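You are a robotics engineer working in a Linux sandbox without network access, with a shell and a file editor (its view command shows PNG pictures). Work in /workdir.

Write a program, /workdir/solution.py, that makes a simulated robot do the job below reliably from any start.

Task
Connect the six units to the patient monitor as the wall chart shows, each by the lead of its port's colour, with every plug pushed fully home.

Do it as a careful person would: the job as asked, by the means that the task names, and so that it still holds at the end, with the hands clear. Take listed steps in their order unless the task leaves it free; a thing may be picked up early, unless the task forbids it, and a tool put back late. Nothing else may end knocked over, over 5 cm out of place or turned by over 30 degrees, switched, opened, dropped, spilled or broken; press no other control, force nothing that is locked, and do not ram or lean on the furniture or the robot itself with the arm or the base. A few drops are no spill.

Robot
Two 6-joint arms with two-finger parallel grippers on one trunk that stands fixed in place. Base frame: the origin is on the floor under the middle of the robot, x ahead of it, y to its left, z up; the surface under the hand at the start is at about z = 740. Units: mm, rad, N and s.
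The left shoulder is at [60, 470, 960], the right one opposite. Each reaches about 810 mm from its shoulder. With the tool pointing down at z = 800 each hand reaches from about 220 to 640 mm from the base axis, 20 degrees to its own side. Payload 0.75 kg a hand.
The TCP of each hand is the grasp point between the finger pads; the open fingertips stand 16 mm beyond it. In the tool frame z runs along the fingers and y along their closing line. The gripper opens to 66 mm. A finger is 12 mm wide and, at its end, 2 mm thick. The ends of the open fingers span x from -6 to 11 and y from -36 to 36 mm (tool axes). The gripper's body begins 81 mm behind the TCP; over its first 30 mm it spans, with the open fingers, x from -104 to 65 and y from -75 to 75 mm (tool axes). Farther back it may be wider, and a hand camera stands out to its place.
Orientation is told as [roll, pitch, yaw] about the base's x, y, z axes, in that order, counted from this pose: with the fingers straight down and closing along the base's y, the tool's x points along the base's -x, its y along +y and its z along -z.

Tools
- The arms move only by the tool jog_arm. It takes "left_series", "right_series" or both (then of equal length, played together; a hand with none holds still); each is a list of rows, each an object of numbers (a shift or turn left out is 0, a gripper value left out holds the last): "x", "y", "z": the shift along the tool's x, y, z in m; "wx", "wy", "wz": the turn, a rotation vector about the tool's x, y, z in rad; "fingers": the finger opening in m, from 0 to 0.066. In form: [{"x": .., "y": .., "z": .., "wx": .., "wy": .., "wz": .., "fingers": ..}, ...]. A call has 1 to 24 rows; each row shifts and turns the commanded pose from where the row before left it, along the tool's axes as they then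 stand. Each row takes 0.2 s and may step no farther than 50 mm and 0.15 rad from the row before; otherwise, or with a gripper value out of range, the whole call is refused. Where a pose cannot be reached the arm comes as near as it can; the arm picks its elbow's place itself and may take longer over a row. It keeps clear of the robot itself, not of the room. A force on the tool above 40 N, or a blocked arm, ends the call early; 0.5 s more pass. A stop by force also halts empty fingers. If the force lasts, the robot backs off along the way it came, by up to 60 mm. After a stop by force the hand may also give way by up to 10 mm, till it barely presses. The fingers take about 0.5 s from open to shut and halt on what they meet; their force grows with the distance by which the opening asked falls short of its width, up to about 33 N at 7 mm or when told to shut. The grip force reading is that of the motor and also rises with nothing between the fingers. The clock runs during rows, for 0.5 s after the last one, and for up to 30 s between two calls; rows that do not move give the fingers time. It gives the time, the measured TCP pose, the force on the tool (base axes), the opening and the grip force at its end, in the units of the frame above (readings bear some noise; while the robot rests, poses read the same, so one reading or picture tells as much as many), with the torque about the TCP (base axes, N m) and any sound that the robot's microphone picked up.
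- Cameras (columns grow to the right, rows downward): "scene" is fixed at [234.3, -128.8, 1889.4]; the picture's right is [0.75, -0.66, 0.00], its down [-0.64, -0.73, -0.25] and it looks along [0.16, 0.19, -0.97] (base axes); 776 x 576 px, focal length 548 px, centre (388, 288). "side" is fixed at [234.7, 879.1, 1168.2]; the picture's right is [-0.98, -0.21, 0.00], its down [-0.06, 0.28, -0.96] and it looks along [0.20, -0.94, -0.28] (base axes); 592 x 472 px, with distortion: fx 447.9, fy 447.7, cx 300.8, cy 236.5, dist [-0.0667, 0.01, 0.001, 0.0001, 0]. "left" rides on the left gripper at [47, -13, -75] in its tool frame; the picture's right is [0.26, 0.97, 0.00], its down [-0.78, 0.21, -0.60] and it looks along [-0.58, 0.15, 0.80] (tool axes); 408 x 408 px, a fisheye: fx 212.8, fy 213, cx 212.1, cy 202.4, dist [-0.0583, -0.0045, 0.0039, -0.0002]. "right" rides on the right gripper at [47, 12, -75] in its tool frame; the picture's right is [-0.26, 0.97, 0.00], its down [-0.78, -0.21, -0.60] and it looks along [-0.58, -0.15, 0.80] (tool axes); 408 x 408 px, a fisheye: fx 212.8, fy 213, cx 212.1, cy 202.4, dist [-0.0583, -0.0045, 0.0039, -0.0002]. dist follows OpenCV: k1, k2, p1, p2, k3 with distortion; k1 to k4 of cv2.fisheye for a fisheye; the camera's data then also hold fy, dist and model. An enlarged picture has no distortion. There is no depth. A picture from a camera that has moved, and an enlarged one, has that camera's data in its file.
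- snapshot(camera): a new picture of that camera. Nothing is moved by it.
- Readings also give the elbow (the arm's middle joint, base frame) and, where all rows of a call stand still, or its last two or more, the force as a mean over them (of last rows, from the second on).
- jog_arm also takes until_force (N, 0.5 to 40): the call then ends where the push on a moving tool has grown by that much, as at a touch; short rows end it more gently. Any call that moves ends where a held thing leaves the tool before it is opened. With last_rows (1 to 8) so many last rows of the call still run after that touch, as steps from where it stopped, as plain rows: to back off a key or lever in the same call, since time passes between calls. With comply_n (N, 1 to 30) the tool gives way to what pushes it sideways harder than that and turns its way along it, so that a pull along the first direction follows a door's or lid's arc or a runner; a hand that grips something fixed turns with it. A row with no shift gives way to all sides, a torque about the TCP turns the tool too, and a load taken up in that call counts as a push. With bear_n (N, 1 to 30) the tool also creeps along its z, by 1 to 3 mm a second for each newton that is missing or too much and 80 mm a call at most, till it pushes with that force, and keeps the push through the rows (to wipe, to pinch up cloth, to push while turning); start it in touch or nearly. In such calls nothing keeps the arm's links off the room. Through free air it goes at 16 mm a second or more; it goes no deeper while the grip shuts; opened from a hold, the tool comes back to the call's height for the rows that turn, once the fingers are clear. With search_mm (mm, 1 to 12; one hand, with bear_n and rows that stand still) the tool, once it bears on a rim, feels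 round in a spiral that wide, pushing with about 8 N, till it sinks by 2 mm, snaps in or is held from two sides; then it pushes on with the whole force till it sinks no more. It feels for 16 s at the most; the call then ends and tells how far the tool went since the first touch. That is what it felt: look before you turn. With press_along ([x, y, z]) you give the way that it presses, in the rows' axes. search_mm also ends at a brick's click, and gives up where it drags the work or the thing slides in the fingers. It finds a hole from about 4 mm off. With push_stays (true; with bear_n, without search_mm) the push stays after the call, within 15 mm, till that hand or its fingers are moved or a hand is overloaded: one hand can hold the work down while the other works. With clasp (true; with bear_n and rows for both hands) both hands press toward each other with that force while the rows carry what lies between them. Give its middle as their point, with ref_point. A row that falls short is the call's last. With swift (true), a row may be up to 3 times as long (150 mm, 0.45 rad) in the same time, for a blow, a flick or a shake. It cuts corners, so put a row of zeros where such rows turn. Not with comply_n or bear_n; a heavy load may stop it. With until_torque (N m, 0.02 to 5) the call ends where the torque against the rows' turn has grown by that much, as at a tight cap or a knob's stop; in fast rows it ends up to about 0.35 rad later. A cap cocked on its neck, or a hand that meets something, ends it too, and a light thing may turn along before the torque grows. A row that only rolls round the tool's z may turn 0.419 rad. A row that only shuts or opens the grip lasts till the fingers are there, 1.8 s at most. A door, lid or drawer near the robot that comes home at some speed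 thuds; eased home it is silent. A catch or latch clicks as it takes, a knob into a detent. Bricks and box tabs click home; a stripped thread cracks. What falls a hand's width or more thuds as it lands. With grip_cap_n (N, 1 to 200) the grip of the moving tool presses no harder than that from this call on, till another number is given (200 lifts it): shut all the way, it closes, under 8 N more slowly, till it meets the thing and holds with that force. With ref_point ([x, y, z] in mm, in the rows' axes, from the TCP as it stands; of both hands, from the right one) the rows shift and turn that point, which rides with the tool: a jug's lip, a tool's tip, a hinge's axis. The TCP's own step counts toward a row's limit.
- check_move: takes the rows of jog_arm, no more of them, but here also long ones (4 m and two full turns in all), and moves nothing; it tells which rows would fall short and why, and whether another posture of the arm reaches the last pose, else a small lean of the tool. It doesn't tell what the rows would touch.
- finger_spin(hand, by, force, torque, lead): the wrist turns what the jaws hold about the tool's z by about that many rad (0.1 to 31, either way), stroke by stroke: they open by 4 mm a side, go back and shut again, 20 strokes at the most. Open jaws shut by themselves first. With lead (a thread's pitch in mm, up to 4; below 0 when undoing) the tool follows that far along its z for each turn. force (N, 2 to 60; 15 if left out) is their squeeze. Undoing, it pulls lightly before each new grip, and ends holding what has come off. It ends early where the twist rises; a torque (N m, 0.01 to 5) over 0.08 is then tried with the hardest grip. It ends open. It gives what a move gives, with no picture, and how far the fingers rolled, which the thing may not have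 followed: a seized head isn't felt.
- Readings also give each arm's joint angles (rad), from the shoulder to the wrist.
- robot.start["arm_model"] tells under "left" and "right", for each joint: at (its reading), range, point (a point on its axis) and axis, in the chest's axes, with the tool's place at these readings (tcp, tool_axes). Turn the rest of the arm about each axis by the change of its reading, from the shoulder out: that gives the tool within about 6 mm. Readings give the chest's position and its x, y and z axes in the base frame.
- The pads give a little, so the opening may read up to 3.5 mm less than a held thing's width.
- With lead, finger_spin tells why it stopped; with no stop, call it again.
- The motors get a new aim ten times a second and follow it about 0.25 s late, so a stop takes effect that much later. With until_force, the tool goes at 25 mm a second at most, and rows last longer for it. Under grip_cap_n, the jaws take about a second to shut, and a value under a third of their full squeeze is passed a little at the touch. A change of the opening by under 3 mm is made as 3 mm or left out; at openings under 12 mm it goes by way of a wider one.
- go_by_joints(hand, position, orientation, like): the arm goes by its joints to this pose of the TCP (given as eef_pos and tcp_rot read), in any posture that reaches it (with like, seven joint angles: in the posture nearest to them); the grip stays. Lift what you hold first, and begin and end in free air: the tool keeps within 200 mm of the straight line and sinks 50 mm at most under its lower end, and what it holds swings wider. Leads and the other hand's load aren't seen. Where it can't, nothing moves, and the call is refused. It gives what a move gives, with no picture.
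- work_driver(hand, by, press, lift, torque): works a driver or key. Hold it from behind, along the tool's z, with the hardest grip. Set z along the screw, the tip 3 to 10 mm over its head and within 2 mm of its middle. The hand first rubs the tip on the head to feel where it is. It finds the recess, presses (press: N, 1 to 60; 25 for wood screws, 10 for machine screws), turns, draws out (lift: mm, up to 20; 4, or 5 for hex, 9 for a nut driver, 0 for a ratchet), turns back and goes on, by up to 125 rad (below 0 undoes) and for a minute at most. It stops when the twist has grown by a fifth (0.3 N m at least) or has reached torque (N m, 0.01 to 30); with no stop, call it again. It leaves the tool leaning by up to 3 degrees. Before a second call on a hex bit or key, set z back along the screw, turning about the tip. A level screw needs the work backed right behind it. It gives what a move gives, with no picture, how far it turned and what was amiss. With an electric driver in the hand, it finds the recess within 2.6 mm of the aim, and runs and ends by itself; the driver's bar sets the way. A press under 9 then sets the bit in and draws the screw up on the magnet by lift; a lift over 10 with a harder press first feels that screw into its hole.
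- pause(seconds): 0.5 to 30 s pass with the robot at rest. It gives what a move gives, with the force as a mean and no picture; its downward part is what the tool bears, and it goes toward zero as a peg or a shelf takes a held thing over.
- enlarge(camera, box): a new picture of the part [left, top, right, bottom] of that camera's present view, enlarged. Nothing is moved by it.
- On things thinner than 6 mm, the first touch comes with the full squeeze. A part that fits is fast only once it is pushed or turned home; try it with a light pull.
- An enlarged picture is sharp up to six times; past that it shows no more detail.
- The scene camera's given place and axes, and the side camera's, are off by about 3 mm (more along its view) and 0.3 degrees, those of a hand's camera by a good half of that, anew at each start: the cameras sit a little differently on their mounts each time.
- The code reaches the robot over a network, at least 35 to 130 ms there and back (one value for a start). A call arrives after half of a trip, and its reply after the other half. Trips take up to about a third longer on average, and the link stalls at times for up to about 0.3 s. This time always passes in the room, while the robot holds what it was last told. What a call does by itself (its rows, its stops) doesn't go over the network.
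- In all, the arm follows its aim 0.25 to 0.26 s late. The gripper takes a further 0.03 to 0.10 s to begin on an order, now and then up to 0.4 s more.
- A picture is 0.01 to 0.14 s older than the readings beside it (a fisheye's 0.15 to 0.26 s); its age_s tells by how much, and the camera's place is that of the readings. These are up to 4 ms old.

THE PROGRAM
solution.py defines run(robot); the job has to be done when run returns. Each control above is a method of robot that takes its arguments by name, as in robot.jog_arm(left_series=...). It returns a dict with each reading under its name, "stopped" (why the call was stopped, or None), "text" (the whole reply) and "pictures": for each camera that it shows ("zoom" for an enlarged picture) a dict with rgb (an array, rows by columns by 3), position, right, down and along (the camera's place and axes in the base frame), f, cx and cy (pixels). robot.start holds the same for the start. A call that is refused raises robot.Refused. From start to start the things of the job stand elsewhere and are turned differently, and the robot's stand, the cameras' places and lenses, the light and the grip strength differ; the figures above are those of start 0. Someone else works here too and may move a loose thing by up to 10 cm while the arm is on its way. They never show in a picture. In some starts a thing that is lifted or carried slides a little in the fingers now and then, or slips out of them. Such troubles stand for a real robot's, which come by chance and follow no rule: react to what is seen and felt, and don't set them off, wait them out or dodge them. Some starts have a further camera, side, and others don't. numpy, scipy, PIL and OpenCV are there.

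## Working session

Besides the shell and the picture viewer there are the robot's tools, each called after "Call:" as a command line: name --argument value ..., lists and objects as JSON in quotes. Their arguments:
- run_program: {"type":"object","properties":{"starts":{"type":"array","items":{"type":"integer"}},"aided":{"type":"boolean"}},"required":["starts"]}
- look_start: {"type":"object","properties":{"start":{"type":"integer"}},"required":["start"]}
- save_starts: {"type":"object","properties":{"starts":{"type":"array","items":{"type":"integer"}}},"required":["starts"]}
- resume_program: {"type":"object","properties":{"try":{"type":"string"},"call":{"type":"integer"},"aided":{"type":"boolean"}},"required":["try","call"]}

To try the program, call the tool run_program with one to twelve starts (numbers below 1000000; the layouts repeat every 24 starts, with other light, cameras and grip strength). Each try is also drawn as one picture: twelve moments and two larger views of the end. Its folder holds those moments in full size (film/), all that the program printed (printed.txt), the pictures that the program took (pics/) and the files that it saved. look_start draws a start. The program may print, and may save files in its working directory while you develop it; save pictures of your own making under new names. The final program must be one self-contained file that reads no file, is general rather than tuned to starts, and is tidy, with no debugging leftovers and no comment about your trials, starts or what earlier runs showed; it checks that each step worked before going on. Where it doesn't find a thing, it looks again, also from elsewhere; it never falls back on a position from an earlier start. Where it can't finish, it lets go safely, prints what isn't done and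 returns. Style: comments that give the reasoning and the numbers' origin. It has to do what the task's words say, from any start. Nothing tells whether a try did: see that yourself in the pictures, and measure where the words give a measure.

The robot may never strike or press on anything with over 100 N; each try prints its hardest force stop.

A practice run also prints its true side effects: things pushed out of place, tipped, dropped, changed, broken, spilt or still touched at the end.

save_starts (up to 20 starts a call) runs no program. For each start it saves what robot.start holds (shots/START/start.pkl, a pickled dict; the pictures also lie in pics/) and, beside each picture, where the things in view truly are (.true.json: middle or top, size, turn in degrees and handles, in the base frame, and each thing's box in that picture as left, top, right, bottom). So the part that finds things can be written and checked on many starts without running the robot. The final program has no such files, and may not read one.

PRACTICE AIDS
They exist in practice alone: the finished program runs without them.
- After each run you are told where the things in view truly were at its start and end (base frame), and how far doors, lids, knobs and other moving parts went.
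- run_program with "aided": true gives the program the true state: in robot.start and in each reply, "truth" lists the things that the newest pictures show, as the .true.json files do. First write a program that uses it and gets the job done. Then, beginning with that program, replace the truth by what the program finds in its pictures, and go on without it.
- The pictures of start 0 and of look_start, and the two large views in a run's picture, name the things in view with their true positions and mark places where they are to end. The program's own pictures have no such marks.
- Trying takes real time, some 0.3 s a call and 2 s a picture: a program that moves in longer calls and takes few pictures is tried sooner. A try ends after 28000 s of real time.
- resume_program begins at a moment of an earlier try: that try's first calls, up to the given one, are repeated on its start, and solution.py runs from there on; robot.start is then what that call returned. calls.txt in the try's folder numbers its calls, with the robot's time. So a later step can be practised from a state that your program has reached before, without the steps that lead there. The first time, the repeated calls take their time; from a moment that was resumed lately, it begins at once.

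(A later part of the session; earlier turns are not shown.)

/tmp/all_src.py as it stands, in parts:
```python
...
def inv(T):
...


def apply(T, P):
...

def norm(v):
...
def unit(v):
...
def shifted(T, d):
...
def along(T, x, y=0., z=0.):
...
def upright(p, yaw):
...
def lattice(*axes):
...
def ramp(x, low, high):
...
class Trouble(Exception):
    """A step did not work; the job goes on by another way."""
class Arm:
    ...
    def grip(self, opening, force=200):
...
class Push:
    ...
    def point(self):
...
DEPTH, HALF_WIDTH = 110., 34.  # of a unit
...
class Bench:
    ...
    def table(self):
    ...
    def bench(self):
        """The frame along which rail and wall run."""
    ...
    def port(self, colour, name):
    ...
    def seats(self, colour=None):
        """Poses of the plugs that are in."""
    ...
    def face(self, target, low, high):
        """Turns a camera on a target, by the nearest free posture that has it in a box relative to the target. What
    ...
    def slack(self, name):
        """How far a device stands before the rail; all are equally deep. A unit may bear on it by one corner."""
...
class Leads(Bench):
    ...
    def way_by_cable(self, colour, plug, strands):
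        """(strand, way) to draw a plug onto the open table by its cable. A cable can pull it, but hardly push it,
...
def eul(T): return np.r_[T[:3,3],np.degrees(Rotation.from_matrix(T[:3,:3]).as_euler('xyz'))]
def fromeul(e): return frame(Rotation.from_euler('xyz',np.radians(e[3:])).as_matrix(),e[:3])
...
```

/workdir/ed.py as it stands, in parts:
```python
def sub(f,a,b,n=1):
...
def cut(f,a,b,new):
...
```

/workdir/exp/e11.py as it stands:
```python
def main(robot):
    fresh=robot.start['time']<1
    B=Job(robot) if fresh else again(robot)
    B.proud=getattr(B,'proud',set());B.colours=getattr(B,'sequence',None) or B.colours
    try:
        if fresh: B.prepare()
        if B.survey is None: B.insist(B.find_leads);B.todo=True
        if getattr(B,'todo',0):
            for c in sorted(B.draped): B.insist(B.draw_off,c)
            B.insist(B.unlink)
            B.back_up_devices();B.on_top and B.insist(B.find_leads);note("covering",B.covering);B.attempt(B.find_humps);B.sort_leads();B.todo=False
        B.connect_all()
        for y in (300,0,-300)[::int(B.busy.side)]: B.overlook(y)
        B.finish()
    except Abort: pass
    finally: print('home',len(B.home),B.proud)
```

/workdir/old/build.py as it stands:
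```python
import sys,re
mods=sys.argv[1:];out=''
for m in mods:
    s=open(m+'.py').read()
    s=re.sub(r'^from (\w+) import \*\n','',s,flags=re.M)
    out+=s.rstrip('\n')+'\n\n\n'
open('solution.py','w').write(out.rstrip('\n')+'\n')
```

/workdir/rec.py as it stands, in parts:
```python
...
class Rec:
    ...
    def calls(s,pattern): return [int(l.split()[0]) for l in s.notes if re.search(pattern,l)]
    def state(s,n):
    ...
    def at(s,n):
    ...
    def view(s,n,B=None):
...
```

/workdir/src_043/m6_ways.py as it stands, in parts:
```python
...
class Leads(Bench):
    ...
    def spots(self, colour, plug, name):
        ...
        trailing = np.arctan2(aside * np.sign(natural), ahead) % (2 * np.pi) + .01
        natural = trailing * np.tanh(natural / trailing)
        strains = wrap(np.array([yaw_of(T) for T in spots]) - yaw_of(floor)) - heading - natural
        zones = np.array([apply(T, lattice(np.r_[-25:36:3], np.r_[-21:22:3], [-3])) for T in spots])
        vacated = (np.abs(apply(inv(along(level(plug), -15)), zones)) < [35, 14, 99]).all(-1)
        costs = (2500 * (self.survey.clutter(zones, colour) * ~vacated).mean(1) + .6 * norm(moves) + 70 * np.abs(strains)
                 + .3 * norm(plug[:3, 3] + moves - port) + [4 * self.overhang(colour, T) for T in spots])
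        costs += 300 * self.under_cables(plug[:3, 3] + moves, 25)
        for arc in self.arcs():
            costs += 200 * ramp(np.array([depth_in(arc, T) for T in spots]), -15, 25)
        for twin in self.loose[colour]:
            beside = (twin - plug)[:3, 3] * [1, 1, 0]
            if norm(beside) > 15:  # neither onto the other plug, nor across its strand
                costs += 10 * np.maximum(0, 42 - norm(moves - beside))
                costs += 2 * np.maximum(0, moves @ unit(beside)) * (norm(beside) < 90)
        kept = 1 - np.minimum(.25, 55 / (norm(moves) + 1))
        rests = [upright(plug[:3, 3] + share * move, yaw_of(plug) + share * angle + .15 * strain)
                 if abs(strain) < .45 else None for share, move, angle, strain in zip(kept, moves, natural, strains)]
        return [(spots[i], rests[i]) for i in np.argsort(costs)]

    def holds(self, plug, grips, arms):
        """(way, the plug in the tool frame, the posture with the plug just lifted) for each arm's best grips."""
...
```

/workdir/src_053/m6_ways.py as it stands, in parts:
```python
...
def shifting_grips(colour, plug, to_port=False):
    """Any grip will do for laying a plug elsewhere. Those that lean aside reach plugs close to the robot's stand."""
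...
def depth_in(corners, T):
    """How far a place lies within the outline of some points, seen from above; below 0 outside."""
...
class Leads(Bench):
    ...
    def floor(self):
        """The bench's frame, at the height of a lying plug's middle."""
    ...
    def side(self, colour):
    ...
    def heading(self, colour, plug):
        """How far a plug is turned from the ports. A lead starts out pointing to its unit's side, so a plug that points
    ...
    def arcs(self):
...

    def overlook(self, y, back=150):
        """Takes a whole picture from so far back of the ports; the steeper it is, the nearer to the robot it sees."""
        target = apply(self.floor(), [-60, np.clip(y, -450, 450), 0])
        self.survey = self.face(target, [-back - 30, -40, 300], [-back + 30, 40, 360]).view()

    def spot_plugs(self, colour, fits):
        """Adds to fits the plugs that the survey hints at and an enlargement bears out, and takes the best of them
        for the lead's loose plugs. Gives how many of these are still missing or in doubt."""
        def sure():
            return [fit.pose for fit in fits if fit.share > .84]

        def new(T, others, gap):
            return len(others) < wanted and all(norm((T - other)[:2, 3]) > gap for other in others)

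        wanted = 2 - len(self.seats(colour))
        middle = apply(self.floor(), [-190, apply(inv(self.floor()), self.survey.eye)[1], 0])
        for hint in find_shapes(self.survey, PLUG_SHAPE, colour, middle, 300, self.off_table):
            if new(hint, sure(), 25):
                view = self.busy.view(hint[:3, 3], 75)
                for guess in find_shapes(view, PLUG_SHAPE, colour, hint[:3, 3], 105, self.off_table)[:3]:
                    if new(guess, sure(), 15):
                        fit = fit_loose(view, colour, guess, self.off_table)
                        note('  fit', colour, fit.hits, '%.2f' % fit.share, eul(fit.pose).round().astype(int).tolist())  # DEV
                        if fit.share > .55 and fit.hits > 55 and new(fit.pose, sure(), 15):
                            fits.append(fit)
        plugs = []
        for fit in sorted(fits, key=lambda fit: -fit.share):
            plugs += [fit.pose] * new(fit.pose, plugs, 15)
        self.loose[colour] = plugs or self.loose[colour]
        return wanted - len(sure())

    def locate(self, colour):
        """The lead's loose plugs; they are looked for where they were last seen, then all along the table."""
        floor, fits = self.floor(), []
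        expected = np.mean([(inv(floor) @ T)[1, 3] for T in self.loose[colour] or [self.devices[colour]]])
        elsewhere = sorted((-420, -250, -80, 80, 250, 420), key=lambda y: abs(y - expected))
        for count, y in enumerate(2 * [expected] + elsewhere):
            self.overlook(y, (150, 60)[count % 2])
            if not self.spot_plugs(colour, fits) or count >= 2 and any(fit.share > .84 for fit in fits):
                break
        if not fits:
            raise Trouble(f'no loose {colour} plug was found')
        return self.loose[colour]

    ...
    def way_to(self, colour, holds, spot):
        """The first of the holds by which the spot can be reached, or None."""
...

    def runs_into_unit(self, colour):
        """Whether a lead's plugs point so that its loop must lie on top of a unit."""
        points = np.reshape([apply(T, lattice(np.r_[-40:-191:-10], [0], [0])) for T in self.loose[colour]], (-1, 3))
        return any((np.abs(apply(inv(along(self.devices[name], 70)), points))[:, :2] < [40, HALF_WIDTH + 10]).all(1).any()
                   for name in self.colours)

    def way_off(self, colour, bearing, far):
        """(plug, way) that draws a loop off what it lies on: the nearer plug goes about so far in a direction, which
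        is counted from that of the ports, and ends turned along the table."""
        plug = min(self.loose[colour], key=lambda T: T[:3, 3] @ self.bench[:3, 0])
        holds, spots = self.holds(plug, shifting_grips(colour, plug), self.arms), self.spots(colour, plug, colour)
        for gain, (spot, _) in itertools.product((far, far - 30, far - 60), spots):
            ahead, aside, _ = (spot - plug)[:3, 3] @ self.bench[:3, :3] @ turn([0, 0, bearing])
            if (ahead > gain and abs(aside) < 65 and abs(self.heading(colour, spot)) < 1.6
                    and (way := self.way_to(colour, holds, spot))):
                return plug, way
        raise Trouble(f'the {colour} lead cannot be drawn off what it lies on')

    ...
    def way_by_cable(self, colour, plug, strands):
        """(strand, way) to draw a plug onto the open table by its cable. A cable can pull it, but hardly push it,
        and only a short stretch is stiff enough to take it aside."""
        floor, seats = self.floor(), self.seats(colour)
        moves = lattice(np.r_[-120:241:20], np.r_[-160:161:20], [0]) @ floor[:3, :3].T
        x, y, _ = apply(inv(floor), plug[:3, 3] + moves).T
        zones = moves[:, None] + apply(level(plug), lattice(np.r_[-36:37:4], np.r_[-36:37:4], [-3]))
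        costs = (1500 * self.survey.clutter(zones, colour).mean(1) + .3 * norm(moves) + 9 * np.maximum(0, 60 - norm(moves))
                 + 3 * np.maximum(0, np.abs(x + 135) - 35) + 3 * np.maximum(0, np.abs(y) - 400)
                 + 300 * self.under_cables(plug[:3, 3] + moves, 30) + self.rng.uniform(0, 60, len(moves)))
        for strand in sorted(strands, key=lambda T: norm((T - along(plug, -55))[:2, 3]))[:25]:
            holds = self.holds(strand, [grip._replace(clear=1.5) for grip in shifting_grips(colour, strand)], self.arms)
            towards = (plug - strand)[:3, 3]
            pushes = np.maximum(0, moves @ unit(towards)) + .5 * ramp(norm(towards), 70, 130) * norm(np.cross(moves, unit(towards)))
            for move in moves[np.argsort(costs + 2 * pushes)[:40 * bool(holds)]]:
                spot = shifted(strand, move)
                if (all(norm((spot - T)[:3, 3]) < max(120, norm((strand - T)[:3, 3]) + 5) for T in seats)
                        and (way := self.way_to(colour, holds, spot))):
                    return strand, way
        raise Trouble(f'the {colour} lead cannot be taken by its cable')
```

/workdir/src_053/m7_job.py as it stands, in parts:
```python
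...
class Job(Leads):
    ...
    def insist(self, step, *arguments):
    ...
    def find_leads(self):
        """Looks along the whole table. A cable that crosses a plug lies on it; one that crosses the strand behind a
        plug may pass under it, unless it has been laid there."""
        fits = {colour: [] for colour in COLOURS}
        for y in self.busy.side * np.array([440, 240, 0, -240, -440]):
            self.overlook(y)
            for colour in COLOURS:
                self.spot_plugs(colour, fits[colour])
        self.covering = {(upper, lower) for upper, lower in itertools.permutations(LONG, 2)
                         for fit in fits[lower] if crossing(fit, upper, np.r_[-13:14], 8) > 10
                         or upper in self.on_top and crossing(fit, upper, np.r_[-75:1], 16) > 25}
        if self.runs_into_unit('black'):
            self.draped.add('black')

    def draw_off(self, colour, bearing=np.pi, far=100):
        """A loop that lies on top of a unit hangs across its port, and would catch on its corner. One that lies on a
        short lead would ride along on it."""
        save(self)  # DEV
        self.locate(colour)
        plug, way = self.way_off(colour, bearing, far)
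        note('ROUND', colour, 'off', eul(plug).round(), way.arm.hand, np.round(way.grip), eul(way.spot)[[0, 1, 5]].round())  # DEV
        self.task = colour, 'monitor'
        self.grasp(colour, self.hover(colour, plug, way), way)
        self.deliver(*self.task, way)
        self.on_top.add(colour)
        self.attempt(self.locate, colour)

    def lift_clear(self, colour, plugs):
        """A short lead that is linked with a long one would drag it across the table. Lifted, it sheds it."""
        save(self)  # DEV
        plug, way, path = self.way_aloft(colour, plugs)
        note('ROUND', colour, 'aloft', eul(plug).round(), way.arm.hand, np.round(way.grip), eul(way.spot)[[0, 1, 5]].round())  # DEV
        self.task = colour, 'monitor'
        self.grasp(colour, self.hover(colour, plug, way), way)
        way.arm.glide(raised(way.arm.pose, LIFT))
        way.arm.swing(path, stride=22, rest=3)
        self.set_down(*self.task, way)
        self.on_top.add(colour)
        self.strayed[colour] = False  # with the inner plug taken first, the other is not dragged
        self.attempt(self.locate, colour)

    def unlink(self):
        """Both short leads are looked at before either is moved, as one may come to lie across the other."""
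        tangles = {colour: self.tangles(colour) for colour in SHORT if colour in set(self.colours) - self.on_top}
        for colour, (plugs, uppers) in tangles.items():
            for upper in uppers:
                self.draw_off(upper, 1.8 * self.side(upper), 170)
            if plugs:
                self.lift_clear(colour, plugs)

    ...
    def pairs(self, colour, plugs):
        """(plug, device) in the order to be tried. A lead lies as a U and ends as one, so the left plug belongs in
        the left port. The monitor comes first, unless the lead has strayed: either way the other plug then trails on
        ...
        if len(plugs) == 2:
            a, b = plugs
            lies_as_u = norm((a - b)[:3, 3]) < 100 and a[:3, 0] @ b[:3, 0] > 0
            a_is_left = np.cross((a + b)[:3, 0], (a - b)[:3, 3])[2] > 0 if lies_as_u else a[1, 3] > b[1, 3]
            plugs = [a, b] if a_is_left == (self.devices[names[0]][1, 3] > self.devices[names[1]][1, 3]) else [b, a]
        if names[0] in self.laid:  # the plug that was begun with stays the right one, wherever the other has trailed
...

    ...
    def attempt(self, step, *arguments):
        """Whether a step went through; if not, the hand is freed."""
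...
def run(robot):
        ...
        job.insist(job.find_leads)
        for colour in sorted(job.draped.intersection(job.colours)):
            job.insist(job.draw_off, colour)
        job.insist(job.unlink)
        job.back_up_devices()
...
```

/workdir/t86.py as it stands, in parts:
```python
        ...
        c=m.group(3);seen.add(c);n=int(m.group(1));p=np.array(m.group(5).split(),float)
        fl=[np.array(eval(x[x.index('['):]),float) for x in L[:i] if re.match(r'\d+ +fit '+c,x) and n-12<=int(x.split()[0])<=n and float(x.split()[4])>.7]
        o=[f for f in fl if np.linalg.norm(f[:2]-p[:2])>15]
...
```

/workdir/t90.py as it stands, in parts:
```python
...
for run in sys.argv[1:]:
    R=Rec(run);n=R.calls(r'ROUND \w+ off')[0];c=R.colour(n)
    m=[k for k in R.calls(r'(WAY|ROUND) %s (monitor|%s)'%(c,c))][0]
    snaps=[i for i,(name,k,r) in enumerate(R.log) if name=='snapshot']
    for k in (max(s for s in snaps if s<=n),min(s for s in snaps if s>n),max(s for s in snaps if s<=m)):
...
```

```bash
cd /workdir && cat > e_.py <<'E'
from ed import *
sub('m7_job.py','''            lies_as_u = norm((a - b)[:3, 3]) < 100 and a[:3, 0] @ b[:3, 0] > 0
            a_is_left = np.cross((a + b)[:3, 0], (a - b)[:3, 3])[2] > 0 if lies_as_u else a[1, 3] > b[1, 3]
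''','''            opens = self.bench @ upright([0, 0, 0], (self.heading(colour, a) + self.heading(colour, b)) / 2)
            a_is_left = (a - b)[:3, 3] @ opens[:3, 1] > 0
''')
cut('m6_ways.py','    def overlook(self','    def spot_plugs','''    def overlook(self, y, near=False):
        """Takes a whole picture of the table; or, from more steeply above, of its side next to the robot."""
        target = apply(self.floor(), [-60 - 60 * near, np.clip(y, -450, 450), 0])
        self.survey = self.face(target, [100 * near - 180, -40, 300], [100 * near - 120, 40, 360]).view()

''')
sub('m6_ways.py','self.overlook(y, (150, 60)[count % 2])','self.overlook(y, count % 2 == 1)')
cut('m6_ways.py','    def runs_into_unit','        holds, spots = ','''    def bearers(self, colour):
        """The units on top of which a lead's loop must lie, to judge by the way its plugs point."""
        points = np.reshape([apply(T, lattice(np.r_[-40:-191:-10], [0], [0])) for T in self.loose[colour]], (-1, 3))
        return [name for name in self.colours
                if (np.abs(apply(inv(along(self.devices[name], 70)), points))[:, :2] < [40, HALF_WIDTH + 10]).all(1).any()]

    def way_off(self, colour, which, bearing, far):
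        """(plug, way) that draws a loop off what it lies on: the nearer (min) or farther (max) plug goes about so far
        in a direction, which is counted from that of the ports, and ends turned along the table."""
        plug = which(self.loose[colour], key=lambda T: T[:3, 3] @ self.bench[:3, 0])
''')
sub('m7_job.py',"if self.runs_into_unit('black'):","if self.bearers('black'):")
sub('m7_job.py',"def draw_off(self, colour, bearing=np.pi, far=100):","def draw_off(self, colour, which=min, bearing=np.pi, far=100):")
sub('m7_job.py',"self.way_off(colour, bearing, far)","self.way_off(colour, which, bearing, far)")
sub('m7_job.py',"self.draw_off(upper, 1.8 * self.side(upper), 170)","self.draw_off(upper, min, 1.8 * self.side(upper), 170)")
sub('m7_job.py','''    def lift_clear(self''','''    def undrape(self):
        """A unit that is to be backed up far would take a loop along that still lies on it, and its plugs out of reach."""
        for colour in sorted(self.draped.intersection(self.colours)):
            if self.insist(self.draw_off, colour) and any(self.slack(name) > 35 for name in self.bearers(colour)):
                self.attempt(self.draw_off, colour, max)

    def lift_clear(self''')
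sub('m7_job.py','''        for colour in sorted(job.draped.intersection(job.colours)):
            job.insist(job.draw_off, colour)
''','''        job.undrape()
''')
sub('exp/e11.py',"for c in sorted(B.draped): B.insist(B.draw_off,c)","B.undrape()")
cut('m6_ways.py',"        for strand in sorted(strands, key=","        raise Trouble(f'the {colour} lead cannot be taken",'''        for arc in self.arcs():
            costs += 200 * ramp(np.array([depth_in(arc, shifted(plug, move)) for move in moves]), -35, 5)
        for strand in sorted(strands, key=lambda T: norm((T - along(plug, -55))[:2, 3]))[:25]:
            holds = self.holds(strand, [grip._replace(clear=1.5) for grip in shifting_grips(colour, strand)], self.arms)
            towards, length = unit((plug - strand)[:3, 3]), norm((plug - strand)[:3, 3])
            pushes = np.maximum(0, moves @ towards) + .5 * ramp(length, 70, 130) * norm(np.cross(moves, towards))
            spots = [shifted(strand, move) for move in moves[np.argsort(costs + 2 * pushes)] if norm(move) > 35]
            for seat in seats:  # the stretch between that plug and the fingers may be taut already
                spots = [T for T in spots if norm((T - seat)[:3, 3]) < max(120, norm((strand - seat)[:3, 3]) + 5)]
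            for spot in spots[:40]:
                if way := self.way_to(colour, holds, spot):
                    return strand, way
''')
E
python3 e_.py; cat > t91.py <<'E'
from rec import *
for run,c in (('053_start246','green'),('053_start270','green'),('053_start255','red'),('053_start233','green'),('053_start253','green')):
    R=Rec(run);n=R.calls(r'ROUND \w+ off')[0];B=R.at(n+20)
    fl=[l for l in R.notes if re.match(r'\d+ +fit '+c,l) and n+8<=int(l.split()[0])<=n+20 and float(l.split()[4])>.7]
    B.loose[c]=[fromeul(np.array(eval(l[l.index('['):]),float)) for l in fl][:2]
    B.survey=R.view(min(i for i,(m,k,r) in enumerate(R.log) if m=='snapshot' and i>n))
    print(run,B.bearers(c),[(eul(p)[[0,1,5]].round(),nm) for p,nm in B.pairs(c,B.loose[c])])
    if B.bearers(c):
        p,w=B.way_off(c,max,np.pi,100);print(eul(p).round(),w.arm.hand,w.grip,eul(w.spot).round())
E
OMP_NUM_THREADS=1 python3 t91.py
```

```text
053_start246 ['black'] [(array([ 417., -387., -119.]), 'monitor'), (array([ 275., -354., -121.]), 'monitor')]
[ 417. -387.  749.   -4.    3. -119.] right Grip(tilt=20, flipped=True, across=0, clear=6.5) [ 297. -373.  748.    0.    0.  -79.]
053_start270 ['black'] [(array([ 417., -386., -118.]), 'monitor'), (array([ 272., -355., -117.]), 'monitor')]
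[ 417. -386.  747.   -6.    1. -118.] right Grip(tilt=20, flipped=True, across=0, clear=6.5) [ 297. -373.  748.    0.    0.  -78.]
053_start255 ['red'] [(array([568., 539., 117.]), 'monitor'), (array([403., 546., 116.]), 'monitor')]
[568. 539. 748.   0.   0. 117.] left Grip(tilt=20, flipped=True, across=0, clear=6.5) [447. 544. 748.   0.   0.  77.]
053_start233 [] [(array([ 414., -599.,  -64.]), 'monitor'), (array([ 263., -583.,  -94.]), 'monitor')]
053_start253 [] [(array([ 534., -432.,  -18.]), 'monitor'), (array([ 365., -457.,  -74.]), 'monitor')]
```

```bash
cd /workdir && cat > e_.py <<'E'
from ed import *
sub('m7_job.py',"self.attempt(self.draw_off, colour, max)","self.attempt(self.draw_off, colour, max, np.pi, 80)")
E
python3 e_.py; cat > t92.py <<'E'
from rec import *
import time
for run,n,c in (('053_start233',827,'green'),('053_start249',648,'red'),('053_start249',775,'red'),('053_start242',814,'green'),('053_start257',813,'green'),('053_start255',771,'red')):
    R=Rec(run);B=R.at(n);k=max(s for s in R.states if s<n-5);B=R.state(k)
    seq=[i for i in range(k+1,n+1) if R.log[i][0] in('snapshot','enlarge')];it=iter(seq)
    def ov(*a): B.survey=R.view(next(it))
    B.overlook=ov
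    for a in B.arms: a.view=lambda *x:R.view(next(it))
    ends = B.seats(c) + B.loose[c] or [B.port(c, c)];plug=B.target
    strands = B.strands(c, (ends[-1] if plug is None else plug)[:3, 3])
    if plug is None and strands:
        last = max(strands, key=lambda T: norm((T - ends[0])[:3, 3]) - T[0, 3]);plug = shifted(last, 50 * unit((last - ends[0])[:3, 3] * [1, 1, 0]))
    F=lambda T:eul(inv(B.floor())@T)[[0,1,5]].round();t=time.time()
    try: s,w=B.way_by_cable(c,plug,strands);print(run,len(strands),'plug',F(plug),'strand',F(s),'->',F(w.spot),w.grip,time.time()-t)
    except Trouble as e: print(run,len(strands),F(plug),e,time.time()-t)
E
OMP_NUM_THREADS=1 python3 t92.py
```

```text
053_start233 10 plug [  -7. -268.  -85.] strand [-154. -105.   75.] -> [-174.  -65.   75.] Grip(tilt=20, flipped=False, across=0, clear=1.5) 0.46240854263305664
053_start249 26 plug [-302.  295.  -81.] strand [-263.  263.  -81.] -> [-123.  303.  -81.] Grip(tilt=30, flipped=True, across=-20, clear=1.5) 0.3032512664794922
053_start249 16 plug [-84. 154.  61.] strand [-157.   64.   99.] -> [-137.  124.   99.] Grip(tilt=20, flipped=False, across=0, clear=1.5) 0.34517812728881836
053_start242 16 plug [-347. -233. -159.] strand [-292. -202. -169.] -> [-112. -242. -169.] Grip(tilt=0, flipped=False, across=-12, clear=1.5) 0.2714118957519531
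053_start257 14 plug [  -7. -308.  -81.] strand [ -17. -235.  115.] -> [-117. -155.  115.] Grip(tilt=30, flipped=True, across=-28, clear=1.5) 0.4299294948577881
053_start255 17 plug [ -8. 449. 105.] strand [-22. 372.  29.] -> [-142.  292.   29.] Grip(tilt=45, flipped=False, across=0, clear=1.5) 0.4076354503631592
```

```bash
cd /workdir && python3 build.py common e11 && cp -r src src_054
```

```text
2665 lines
```

Call:
run_program --starts '[294,270,222,279,255,281,233,297,249,277,248,260]'

```text
start 294: the program ran to its end; ended at 1365 s after 863 calls; force stops 3, the hardest at 51 N; side effects: none; picture: runs/054_start294/film.png
truly, at the start (base frame, mm): red lead middle [316.0, 455.0, 743.0]; red plug middle [360.0, 591.0, 747.0], turned -27.0 degrees; red plug middle [401.0, 569.0, 747.0], turned -27.0 degrees; blue lead middle [407.0, 322.0, 744.0]; blue plug middle [356.0, 439.0, 747.0], turned 14.0 degrees; blue plug middle [401.0, 449.0, 747.0], turned 14.0 degrees; yellow lead middle [310.0, -17.0, 745.0]; yellow plug middle [233.0, 62.0, 747.0], turned 33.0 degrees; yellow plug middle [310.0, 89.0, 747.0], turned 15.0 degrees; orange lead middle [407.0, 240.0, 744.0]; orange plug middle [401.0, 136.0, 747.0], turned -172.0 degrees; orange plug middle [447.0, 146.0, 747.0], turned -170.0 degrees; green lead middle [429.0, -294.0, 795.0]; green plug middle [357.0, -374.0, 747.0], turned 155.0 degrees; green plug middle [398.0, -394.0, 747.0], turned 155.0 degrees; black lead middle [306.0, -100.0, 743.0]
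truly, at the end (base frame, mm): red lead middle [316.0, 455.0, 743.0]; red plug middle [360.0, 591.0, 747.0], turned -27.0 degrees; red plug middle [401.0, 569.0, 747.0], turned -27.0 degrees; blue lead middle [371.0, 309.0, 743.0]; blue plug middle [351.0, 435.0, 747.0], turned -2.0 degrees; blue plug middle [396.0, 434.0, 747.0], turned -1.0 degrees; yellow lead middle [461.0, 214.0, 773.0]; yellow plug middle [500.0, 280.0, 780.0], turned -92.0 degrees; yellow plug middle [496.0, 191.0, 780.0], turned 87.0 degrees; orange lead middle [389.0, -2.0, 760.0]; orange plug middle [479.0, -53.0, 780.0], turned -101.0 degrees; orange plug middle [487.0, 11.0, 780.0], turned -93.0 degrees; green lead middle [399.0, -247.0, 790.0]; green plug middle [335.0, -172.0, 749.0], turned 83.0 degrees; green plug middle [340.0, -221.0, 749.0], turned 120.0 degrees; black lead middle [320.0, -73.0, 754.0]
112 the right arm was stopped: stopped (right hand): the force on the tool passed its limit at 44 N (the readings are from after the stop); the commanded pose is now the measured one
356 the left arm was stopped: stopped (left hand): the force on the tool passed its limit at 40 N (the readings are from after the stop); the commanded pose is now the measured one
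584 the black port of the black unit was not found
601 the green port of the green unit was not found
610 the green port of the green unit was not found
619 the black port of the black unit was not found
636 the green port of the green unit was not found
645 the green port of the green unit was not found
694 the green port of the green unit was not found
703 the green port of the green unit was not found
723 the green cable is no longer where it was
744 the green port of the green unit was not found
753 the green port of the green unit was not found
776 the right arm was stopped: stopped (right hand): the force on the tool passed its limit at 51 N (the readings are from after the stop); the commanded pose is now the measured one
788 the black port of the black unit was not found
807 the green port of the green unit was not found
816 the green port of the green unit was not found
862 the black port of the black unit was not found
home 6 set()
calls 863 real 2741 s, in calls 2414 s

start 270: the program ran to its end; ended at 1370 s after 878 calls; force stops 1, the hardest at 40 N; side effects: none; picture: runs/054_start270/film.png
truly, at the start (base frame, mm): red lead middle [316.0, 455.0, 743.0]; red plug middle [360.0, 591.0, 747.0], turned -27.0 degrees; red plug middle [401.0, 569.0, 747.0], turned -27.0 degrees; blue lead middle [407.0, 322.0, 744.0]; blue plug middle [356.0, 439.0, 747.0], turned 14.0 degrees; blue plug middle [401.0, 449.0, 747.0], turned 14.0 degrees; yellow lead middle [310.0, -17.0, 745.0]; yellow plug middle [233.0, 62.0, 747.0], turned 33.0 degrees; yellow plug middle [310.0, 89.0, 747.0], turned 15.0 degrees; orange lead middle [407.0, 240.0, 744.0]; orange plug middle [401.0, 136.0, 747.0], turned -172.0 degrees; orange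 plug middle [447.0, 146.0, 747.0], turned -170.0 degrees; green lead middle [429.0, -294.0, 795.0]; green plug middle [357.0, -374.0, 747.0], turned 155.0 degrees; green plug middle [398.0, -394.0, 747.0], turned 155.0 degrees; black lead middle [306.0, -100.0, 743.0]
truly, at the end (base frame, mm): red lead middle [375.0, 309.0, 759.0]; red plug middle [498.0, 455.0, 780.0], turned -93.0 degrees; red plug middle [484.0, 153.0, 780.0], turned -93.0 degrees; blue lead middle [381.0, 246.0, 760.0]; blue plug middle [494.0, 365.0, 780.0], turned -92.0 degrees; blue plug middle [482.0, 117.0, 780.0], turned -93.0 degrees; yellow lead middle [436.0, 234.0, 760.0]; yellow plug middle [500.0, 278.0, 780.0], turned -93.0 degrees; yellow plug middle [496.0, 188.0, 780.0], turned 91.0 degrees; orange lead middle [391.0, -23.0, 758.0]; orange plug middle [482.0, -77.0, 780.0], turned -93.0 degrees; orange plug middle [487.0, 8.0, 780.0], turned -93.0 degrees; green lead middle [405.0, -56.0, 781.0]; green plug middle [470.0, -185.0, 780.0], turned -93.0 degrees; green plug middle [482.0, 80.0, 780.0], turned 88.0 degrees; black lead middle [359.0, -105.0, 758.0]
431 the yellow plug is not seen in the fingers
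home 12 set()
calls 878 real 2920 s, in calls 2608 s

start 222: the program ran to its end; ended at 1228 s after 806 calls; force stops 0; side effects: none; picture: runs/054_start222/film.png
truly, at the start (base frame, mm): red lead middle [316.0, 455.0, 743.0]; red plug middle [360.0, 591.0, 747.0], turned -27.0 degrees; red plug middle [401.0, 569.0, 747.0], turned -27.0 degrees; blue lead middle [407.0, 322.0, 744.0]; blue plug middle [356.0, 439.0, 747.0], turned 14.0 degrees; blue plug middle [401.0, 449.0, 747.0], turned 14.0 degrees; yellow lead middle [310.0, -17.0, 745.0]; yellow plug middle [233.0, 62.0, 747.0], turned 33.0 degrees; yellow plug middle [310.0, 89.0, 747.0], turned 15.0 degrees; orange lead middle [407.0, 240.0, 744.0]; orange plug middle [401.0, 136.0, 747.0], turned -172.0 degrees; orange plug middle [447.0, 146.0, 747.0], turned -170.0 degrees; green lead middle [429.0, -294.0, 795.0]; green plug middle [357.0, -374.0, 747.0], turned 155.0 degrees; green plug middle [398.0, -394.0, 747.0], turned 155.0 degrees; black lead middle [306.0, -100.0, 743.0]
truly, at the end (base frame, mm): red lead middle [375.0, 309.0, 760.0]; red plug middle [498.0, 455.0, 780.0], turned -93.0 degrees; red plug middle [484.0, 153.0, 780.0], turned -93.0 degrees; blue lead middle [381.0, 247.0, 759.0]; blue plug middle [494.0, 365.0, 780.0], turned -92.0 degrees; blue plug middle [482.0, 117.0, 780.0], turned -94.0 degrees; yellow lead middle [400.0, 239.0, 764.0]; yellow plug middle [500.0, 278.0, 780.0], turned -93.0 degrees; yellow plug middle [496.0, 188.0, 780.0], turned -93.0 degrees; orange lead middle [391.0, -23.0, 759.0]; orange plug middle [482.0, -78.0, 780.0], turned -93.0 degrees; orange plug middle [487.0, 8.0, 780.0], turned -93.0 degrees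; green lead middle [425.0, -27.0, 772.0]; green plug middle [482.0, 81.0, 780.0], turned -93.0 degrees; green plug middle [470.0, -186.0, 780.0], turned -93.0 degrees; black lead middle [359.0, -106.0, 758.0]
home 12 set()
calls 806 real 2637 s, in calls 2392 s

start 279: the program ran to its end; ended at 1343 s after 858 calls; force stops 2, the hardest at 40 N; side effects: none; picture: runs/054_start279/film.png
truly, at the start (base frame, mm): red lead middle [574.0, 432.0, 799.0]; red plug middle [519.0, 521.0, 747.0], turned 25.0 degrees; red plug middle [561.0, 541.0, 747.0], turned 25.0 degrees; blue lead middle [414.0, 327.0, 743.0]; blue plug middle [472.0, 440.0, 747.0], turned -37.0 degrees; blue plug middle [508.0, 413.0, 747.0], turned -37.0 degrees; yellow lead middle [345.0, 39.0, 743.0]; yellow plug middle [347.0, 142.0, 747.0], turned -14.0 degrees; yellow plug middle [391.0, 131.0, 747.0], turned -14.0 degrees; orange lead middle [424.0, 61.0, 743.0]; orange plug middle [389.0, -36.0, 747.0], turned 173.0 degrees; orange plug middle [435.0, -42.0, 747.0], turned 173.0 degrees; green lead middle [330.0, -103.0, 743.0]; green plug middle [297.0, -215.0, 747.0], turned 163.0 degrees; green plug middle [341.0, -229.0, 747.0], turned 163.0 degrees; black lead middle [398.0, -203.0, 743.0]
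truly, at the end (base frame, mm): red lead middle [538.0, 231.0, 784.0]; red plug middle [595.0, 438.0, 780.0], turned 82.0 degrees; red plug middle [541.0, 101.0, 781.0], turned -94.0 degrees; blue lead middle [457.0, 218.0, 760.0]; blue plug middle [577.0, 338.0, 780.0], turned -103.0 degrees; blue plug middle [538.0, 67.0, 780.0], turned -99.0 degrees; yellow lead middle [468.0, 191.0, 763.0]; yellow plug middle [571.0, 216.0, 780.0], turned -99.0 degrees; yellow plug middle [559.0, 136.0, 780.0], turned -99.0 degrees; orange lead middle [428.0, -69.0, 762.0]; orange plug middle [513.0, -136.0, 780.0], turned -107.0 degrees; orange plug middle [531.0, -42.0, 780.0], turned -99.0 degrees; green lead middle [410.0, -91.0, 758.0]; green plug middle [492.0, -242.0, 780.0], turned -100.0 degrees; green plug middle [534.0, 30.0, 780.0], turned -98.0 degrees; black lead middle [393.0, -132.0, 757.0]
home 12 set()
calls 858 real 2732 s, in calls 2474 s

start 255: the program ran to its end; ended at 1495 s after 914 calls; force stops 0; side effects: none; picture: runs/054_start255/film.png
truly, at the start (base frame, mm): red lead middle [574.0, 432.0, 799.0]; red plug middle [519.0, 521.0, 747.0], turned 25.0 degrees; red plug middle [561.0, 541.0, 747.0], turned 25.0 degrees; blue lead middle [414.0, 327.0, 743.0]; blue plug middle [472.0, 440.0, 747.0], turned -37.0 degrees; blue plug middle [508.0, 413.0, 747.0], turned -37.0 degrees; yellow lead middle [345.0, 39.0, 743.0]; yellow plug middle [347.0, 142.0, 747.0], turned -14.0 degrees; yellow plug middle [391.0, 131.0, 747.0], turned -14.0 degrees; orange lead middle [424.0, 61.0, 743.0]; orange plug middle [389.0, -36.0, 747.0], turned 173.0 degrees; orange plug middle [435.0, -42.0, 747.0], turned 173.0 degrees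; green lead middle [330.0, -103.0, 743.0]; green plug middle [297.0, -215.0, 747.0], turned 163.0 degrees; green plug middle [341.0, -229.0, 747.0], turned 163.0 degrees; black lead middle [398.0, -203.0, 743.0]
truly, at the end (base frame, mm): red lead middle [469.0, 301.0, 763.0]; red plug middle [543.0, 102.0, 780.0], turned -98.0 degrees; red plug middle [595.0, 439.0, 780.0], turned 81.0 degrees; blue lead middle [458.0, 221.0, 760.0]; blue plug middle [576.0, 344.0, 780.0], turned -103.0 degrees; blue plug middle [538.0, 67.0, 780.0], turned -99.0 degrees; yellow lead middle [470.0, 196.0, 762.0]; yellow plug middle [571.0, 216.0, 780.0], turned -99.0 degrees; yellow plug middle [559.0, 136.0, 780.0], turned -99.0 degrees; orange lead middle [426.0, -68.0, 766.0]; orange plug middle [513.0, -135.0, 780.0], turned -108.0 degrees; orange plug middle [531.0, -42.0, 780.0], turned -99.0 degrees; green lead middle [410.0, -92.0, 758.0]; green plug middle [492.0, -242.0, 780.0], turned -100.0 degrees; green plug middle [534.0, 31.0, 780.0], turned -98.0 degrees; black lead middle [394.0, -129.0, 758.0]
home 12 set()
calls 914 real 2941 s, in calls 2595 s

start 281: the program ran to its end; ended at 1337 s after 896 calls; force stops 1, the hardest at 40 N; side effects: none; picture: runs/054_start281/film.png
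truly, at the start (base frame, mm): red lead middle [413.0, 241.0, 743.0]; red plug middle [456.0, 377.0, 747.0], turned -27.0 degrees; red plug middle [497.0, 356.0, 747.0], turned -27.0 degrees; blue lead middle [465.0, 26.0, 746.0]; blue plug middle [473.0, 149.0, 747.0], turned -10.0 degrees; blue plug middle [519.0, 142.0, 747.0], turned -10.0 degrees; yellow lead middle [328.0, -243.0, 743.0]; yellow plug middle [274.0, -155.0, 747.0], turned 19.0 degrees; yellow plug middle [318.0, -140.0, 747.0], turned 19.0 degrees; orange lead middle [460.0, 19.0, 743.0]; orange plug middle [413.0, -73.0, 747.0], turned 166.0 degrees; orange plug middle [457.0, -84.0, 747.0], turned 166.0 degrees; green lead middle [438.0, -519.0, 790.0]; green plug middle [352.0, -582.0, 747.0], turned 144.0 degrees; green plug middle [390.0, -609.0, 747.0], turned 144.0 degrees; black lead middle [392.0, -303.0, 743.0]
truly, at the end (base frame, mm): red lead middle [428.0, 113.0, 760.0]; red plug middle [554.0, 267.0, 781.0], turned -95.0 degrees; red plug middle [518.0, -63.0, 780.0], turned -97.0 degrees; blue lead middle [423.0, 46.0, 758.0]; blue plug middle [542.0, 162.0, 780.0], turned -96.0 degrees; blue plug middle [514.0, -99.0, 780.0], turned -98.0 degrees; yellow lead middle [440.0, 28.0, 763.0]; yellow plug middle [542.0, 64.0, 780.0], turned -96.0 degrees; yellow plug middle [532.0, -29.0, 780.0], turned -96.0 degrees; orange lead middle [411.0, -249.0, 763.0]; orange plug middle [501.0, -312.0, 780.0], turned -97.0 degrees; orange plug middle [512.0, -208.0, 780.0], turned -96.0 degrees; green lead middle [393.0, -252.0, 760.0]; green plug middle [482.0, -402.0, 780.0], turned -98.0 degrees; green plug middle [512.0, -136.0, 780.0], turned -96.0 degrees; black lead middle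 [377.0, -317.0, 760.0]
home 12 set()
calls 896 real 2711 s, in calls 2407 s

start 233: the program ran to its end; ended at 1339 s after 862 calls; force stops 0; side effects: none; picture: runs/054_start233/film.png
truly, at the start (base frame, mm): red lead middle [413.0, 241.0, 743.0]; red plug middle [456.0, 377.0, 747.0], turned -27.0 degrees; red plug middle [497.0, 356.0, 747.0], turned -27.0 degrees; blue lead middle [465.0, 26.0, 746.0]; blue plug middle [473.0, 150.0, 747.0], turned -10.0 degrees; blue plug middle [519.0, 142.0, 747.0], turned -10.0 degrees; yellow lead middle [329.0, -243.0, 743.0]; yellow plug middle [274.0, -155.0, 747.0], turned 19.0 degrees; yellow plug middle [318.0, -140.0, 747.0], turned 19.0 degrees; orange lead middle [460.0, 19.0, 743.0]; orange plug middle [413.0, -73.0, 747.0], turned 166.0 degrees; orange plug middle [457.0, -84.0, 747.0], turned 166.0 degrees; green lead middle [438.0, -518.0, 790.0]; green plug middle [353.0, -581.0, 747.0], turned 144.0 degrees; green plug middle [390.0, -608.0, 747.0], turned 144.0 degrees; black lead middle [392.0, -303.0, 743.0]
truly, at the end (base frame, mm): red lead middle [428.0, 112.0, 761.0]; red plug middle [554.0, 268.0, 781.0], turned -94.0 degrees; red plug middle [517.0, -66.0, 780.0], turned -98.0 degrees; blue lead middle [424.0, 43.0, 758.0]; blue plug middle [542.0, 162.0, 780.0], turned -96.0 degrees; blue plug middle [513.0, -102.0, 780.0], turned -97.0 degrees; yellow lead middle [441.0, 28.0, 763.0]; yellow plug middle [542.0, 64.0, 780.0], turned -96.0 degrees; yellow plug middle [532.0, -32.0, 780.0], turned -96.0 degrees; orange lead middle [411.0, -251.0, 762.0]; orange plug middle [501.0, -312.0, 780.0], turned -96.0 degrees; orange plug middle [512.0, -211.0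, 780.0], turned -96.0 degrees; green lead middle [393.0, -255.0, 759.0]; green plug middle [482.0, -403.0, 780.0], turned -97.0 degrees; green plug middle [511.0, -139.0, 780.0], turned -95.0 degrees; black lead middle [377.0, -320.0, 760.0]
home 12 set()
calls 862 real 2639 s, in calls 2369 s

start 297: the program ran to its end; ended at 1641 s after 1008 calls; force stops 1, the hardest at 50 N; side effects: none; picture: runs/054_start297/film.png
truly, at the start (base frame, mm): red lead middle [293.0, 111.0, 743.0]; red plug middle [212.0, 201.0, 747.0], turned 16.0 degrees; red plug middle [256.0, 213.0, 747.0], turned 16.0 degrees; blue lead middle [347.0, 138.0, 773.0]; blue plug middle [312.0, 239.0, 747.0], turned 0.0 degrees; blue plug middle [358.0, 239.0, 747.0], turned 0.0 degrees; yellow lead middle [320.0, -78.0, 743.0]; yellow plug middle [274.0, 14.0, 747.0], turned 14.0 degrees; yellow plug middle [319.0, 25.0, 747.0], turned 14.0 degrees; orange lead middle [398.0, 74.0, 744.0]; orange plug middle [421.0, -27.0, 747.0], turned -154.0 degrees; orange plug middle [462.0, -7.0, 747.0], turned -154.0 degrees; green lead middle [371.0, -320.0, 743.0]; green plug middle [366.0, -450.0, 747.0], turned -172.0 degrees; green plug middle [412.0, -443.0, 747.0], turned -172.0 degrees; black lead middle [463.0, -177.0, 743.0]
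truly, at the end (base frame, mm): red lead middle [384.0, 166.0, 768.0]; red plug middle [435.0, 350.0, 780.0], turned -79.0 degrees; red plug middle [497.0, 17.0, 781.0], turned -79.0 degrees; blue lead middle [394.0, 103.0, 775.0]; blue plug middle [453.0, 249.0, 780.0], turned -79.0 degrees; blue plug middle [503.0, -18.0, 780.0], turned -81.0 degrees; yellow lead middle [396.0, 80.0, 772.0]; yellow plug middle [482.0, 153.0, 780.0], turned -79.0 degrees; yellow plug middle [501.0, 54.0, 780.0], turned -79.0 degrees; orange lead middle [455.0, -214.0, 775.0]; orange plug middle [551.0, -242.0, 780.0], turned -66.0 degrees; orange plug middle [533.0, -123.0, 780.0], turned -81.0 degrees; green lead middle [431.0, -202.0, 761.0]; green plug middle [560.0, -310.0, 781.0], turned -80.0 degrees; green plug middle [512.0, -54.0, 780.0], turned -79.0 degrees; black lead middle [433.0, -252.0, 757.0]
284 the fingers shut on 21 mm, not on the orange plug alone
304 the fingers shut on 21 mm, not on the orange plug alone
637 the left arm was stopped: out of reach
654 the left arm was stopped: out of reach
749 the black plug is not seen in the fingers
home 12 set()
calls 1008 real 3383 s, in calls 3036 s

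start 249: the program ran to its end; ended at 1394 s after 907 calls; force stops 1, the hardest at 40 N; side effects: none; picture: runs/054_start249/film.png
truly, at the start (base frame, mm): red lead middle [293.0, 111.0, 743.0]; red plug middle [212.0, 201.0, 747.0], turned 16.0 degrees; red plug middle [256.0, 213.0, 747.0], turned 16.0 degrees; blue lead middle [347.0, 138.0, 773.0]; blue plug middle [312.0, 239.0, 747.0], turned 0.0 degrees; blue plug middle [358.0, 238.0, 747.0], turned 0.0 degrees; yellow lead middle [320.0, -78.0, 743.0]; yellow plug middle [274.0, 14.0, 747.0], turned 14.0 degrees; yellow plug middle [319.0, 25.0, 747.0], turned 14.0 degrees; orange lead middle [398.0, 74.0, 744.0]; orange plug middle [421.0, -27.0, 747.0], turned -154.0 degrees; orange plug middle [462.0, -7.0, 747.0], turned -154.0 degrees; green lead middle [371.0, -320.0, 743.0]; green plug middle [366.0, -450.0, 747.0], turned -172.0 degrees; green plug middle [412.0, -443.0, 747.0], turned -172.0 degrees; black lead middle [463.0, -177.0, 743.0]
truly, at the end (base frame, mm): red lead middle [385.0, 167.0, 769.0]; red plug middle [435.0, 349.0, 781.0], turned -79.0 degrees; red plug middle [497.0, 17.0, 781.0], turned -79.0 degrees; blue lead middle [395.0, 94.0, 776.0]; blue plug middle [454.0, 245.0, 779.0], turned -75.0 degrees; blue plug middle [503.0, -18.0, 780.0], turned -80.0 degrees; yellow lead middle [396.0, 81.0, 772.0]; yellow plug middle [482.0, 153.0, 780.0], turned -79.0 degrees; yellow plug middle [501.0, 54.0, 780.0], turned -80.0 degrees; orange lead middle [445.0, -175.0, 759.0]; orange plug middle [547.0, -209.0, 780.0], turned -84.0 degrees; orange plug middle [534.0, -123.0, 780.0], turned -79.0 degrees; green lead middle [431.0, -201.0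, 761.0]; green plug middle [559.0, -310.0, 781.0], turned -79.0 degrees; green plug middle [512.0, -53.0, 780.0], turned -79.0 degrees; black lead middle [446.0, -252.0, 763.0]
626 the left arm was stopped: out of reach
home 12 set()
calls 907 real 2903 s, in calls 2566 s

start 277: the program ran to its end; ended at 1254 s after 848 calls; force stops 1, the hardest at 48 N; side effects: none; picture: runs/054_start277/film.png
truly, at the start (base frame, mm): red lead middle [262.0, 114.0, 743.0]; red plug middle [263.0, 257.0, 747.0], turned -10.0 degrees; red plug middle [308.0, 249.0, 747.0], turned -10.0 degrees; blue lead middle [333.0, 199.0, 743.0]; blue plug middle [344.0, 330.0, 747.0], turned -25.0 degrees; blue plug middle [385.0, 311.0, 747.0], turned -25.0 degrees; yellow lead middle [298.0, -143.0, 743.0]; yellow plug middle [288.0, -40.0, 747.0], turned -7.0 degrees; yellow plug middle [334.0, -45.0, 747.0], turned -7.0 degrees; orange lead middle [454.0, 38.0, 743.0]; orange plug middle [420.0, -60.0, 747.0], turned 174.0 degrees; orange plug middle [466.0, -64.0, 747.0], turned 174.0 degrees; green lead middle [555.0, -368.0, 795.0]; green plug middle [484.0, -443.0, 747.0], turned 154.0 degrees; green plug middle [526.0, -464.0, 747.0], turned 154.0 degrees; black lead middle [412.0, -230.0, 743.0]
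truly, at the end (base frame, mm): red lead middle [369.0, 226.0, 760.0]; red plug middle [447.0, 416.0, 779.0], turned -77.0 degrees; red plug middle [499.0, 73.0, 780.0], turned -81.0 degrees; blue lead middle [387.0, 158.0, 760.0]; blue plug middle [464.0, 316.0, 780.0], turned -81.0 degrees; blue plug middle [505.0, 38.0, 780.0], turned -81.0 degrees; yellow lead middle [401.0, 152.0, 764.0]; yellow plug middle [488.0, 226.0, 780.0], turned -81.0 degrees; yellow plug middle [504.0, 110.0, 780.0], turned -81.0 degrees; orange lead middle [439.0, -102.0, 766.0]; orange plug middle [541.0, -143.0, 780.0], turned -88.0 degrees; orange plug middle [532.0, -67.0, 780.0], turned -81.0 degrees; green lead middle [487.0, -117.0, 800.0]; green plug middle [550.0, -242.0, 780.0], turned -82.0 degrees; green plug middle [512.0, 2.0, 780.0], turned -80.0 degrees; black lead middle [432.0, -204.0, 756.0]
563 the green plug lies out of reach
584 the green plug lies out of reach
home 12 set()
calls 848 real 2638 s, in calls 2417 s

start 248: the program ran to its end; ended at 1255 s after 823 calls; force stops 1, the hardest at 40 N; side effects: none; picture: runs/054_start248/film.png
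truly, at the start (base frame, mm): red lead middle [319.0, 350.0, 743.0]; red plug middle [263.0, 481.0, 747.0], turned 14.0 degrees; red plug middle [308.0, 492.0, 747.0], turned 14.0 degrees; blue lead middle [436.0, 211.0, 743.0]; blue plug middle [372.0, 321.0, 747.0], turned 20.0 degrees; blue plug middle [415.0, 337.0, 747.0], turned 20.0 degrees; yellow lead middle [377.0, -96.0, 743.0]; yellow plug middle [299.0, -28.0, 747.0], turned 36.0 degrees; yellow plug middle [336.0, -1.0, 747.0], turned 36.0 degrees; orange lead middle [476.0, 124.0, 745.0]; orange plug middle [419.0, 42.0, 747.0], turned 152.0 degrees; orange plug middle [459.0, 20.0, 747.0], turned 152.0 degrees; green lead middle [327.0, -215.0, 743.0]; green plug middle [324.0, -344.0, 747.0], turned -171.0 degrees; green plug middle [370.0, -337.0, 747.0], turned -171.0 degrees; black lead middle [511.0, -160.0, 787.0]
truly, at the end (base frame, mm): red lead middle [372.0, 249.0, 760.0]; red plug middle [464.0, 434.0, 780.0], turned -56.0 degrees; red plug middle [499.0, 114.0, 780.0], turned -84.0 degrees; blue lead middle [387.0, 200.0, 759.0]; blue plug middle [475.0, 343.0, 780.0], turned -84.0 degrees; blue plug middle [503.0, 78.0, 780.0], turned -85.0 degrees; yellow lead middle [403.0, 193.0, 765.0]; yellow plug middle [494.0, 255.0, 780.0], turned -85.0 degrees; yellow plug middle [505.0, 151.0, 780.0], turned -84.0 degrees; orange lead middle [433.0, -100.0, 773.0]; orange plug middle [529.0, -125.0, 780.0], turned -68.0 degrees; orange plug middle [525.0, -28.0, 780.0], turned -84.0 degrees; green lead middle [417.0, -103.0, 765.0]; green plug middle [537.0, -223.0, 780.0], turned -84.0 degrees; green plug middle [509.0, 42.0, 780.0], turned -83.0 degrees; black lead middle [419.0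, -168.0, 763.0]
home 12 set()
calls 823 real 2703 s, in calls 2455 s

start 260: the program ran to its end; ended at 1334 s after 866 calls; force stops 3, the hardest at 40 N; side effects: none; picture: runs/054_start260/film.png
truly, at the start (base frame, mm): red lead middle [438.0, 262.0, 743.0]; red plug middle [485.0, 393.0, 747.0], turned -22.0 degrees; red plug middle [528.0, 376.0, 747.0], turned -22.0 degrees; blue lead middle [443.0, 147.0, 743.0]; blue plug middle [485.0, 267.0, 747.0], turned -30.0 degrees; blue plug middle [525.0, 244.0, 747.0], turned -30.0 degrees; yellow lead middle [293.0, -103.0, 743.0]; yellow plug middle [284.0, 0.0, 747.0], turned -8.0 degrees; yellow plug middle [330.0, -7.0, 747.0], turned -8.0 degrees; orange lead middle [450.0, -28.0, 743.0]; orange plug middle [370.0, -93.0, 747.0], turned 143.0 degrees; orange plug middle [407.0, -121.0, 747.0], turned 143.0 degrees; green lead middle [285.0, -420.0, 743.0]; green plug middle [292.0, -535.0, 747.0], turned 172.0 degrees; green plug middle [338.0, -541.0, 747.0], turned 172.0 degrees; black lead middle [391.0, -277.0, 743.0]
truly, at the end (base frame, mm): red lead middle [451.0, 161.0, 760.0]; red plug middle [596.0, 288.0, 781.0], turned -103.0 degrees; red plug middle [524.0, -21.0, 780.0], turned -104.0 degrees; blue lead middle [441.0, 91.0, 760.0]; blue plug middle [573.0, 190.0, 780.0], turned -102.0 degrees; blue plug middle [515.0, -56.0, 780.0], turned -104.0 degrees; yellow lead middle [456.0, 71.0, 763.0]; yellow plug middle [562.0, 95.0, 780.0], turned -103.0 degrees; yellow plug middle [542.0, 11.0, 780.0], turned -103.0 degrees; orange lead middle [396.0, -195.0, 761.0]; orange plug middle [472.0, -279.0, 780.0], turned -104.0 degrees; orange plug middle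 [501.0, -164.0, 780.0], turned -103.0 degrees; green lead middle [377.0, -212.0, 762.0]; green plug middle [444.0, -365.0, 780.0], turned -105.0 degrees; green plug middle [509.0, -92.0, 780.0], turned -103.0 degrees; black lead middle [355.0, -266.0, 758.0]
502 the blue plug sits askew in the fingers
home 12 set()
calls 866 real 2750 s, in calls 2484 s
```

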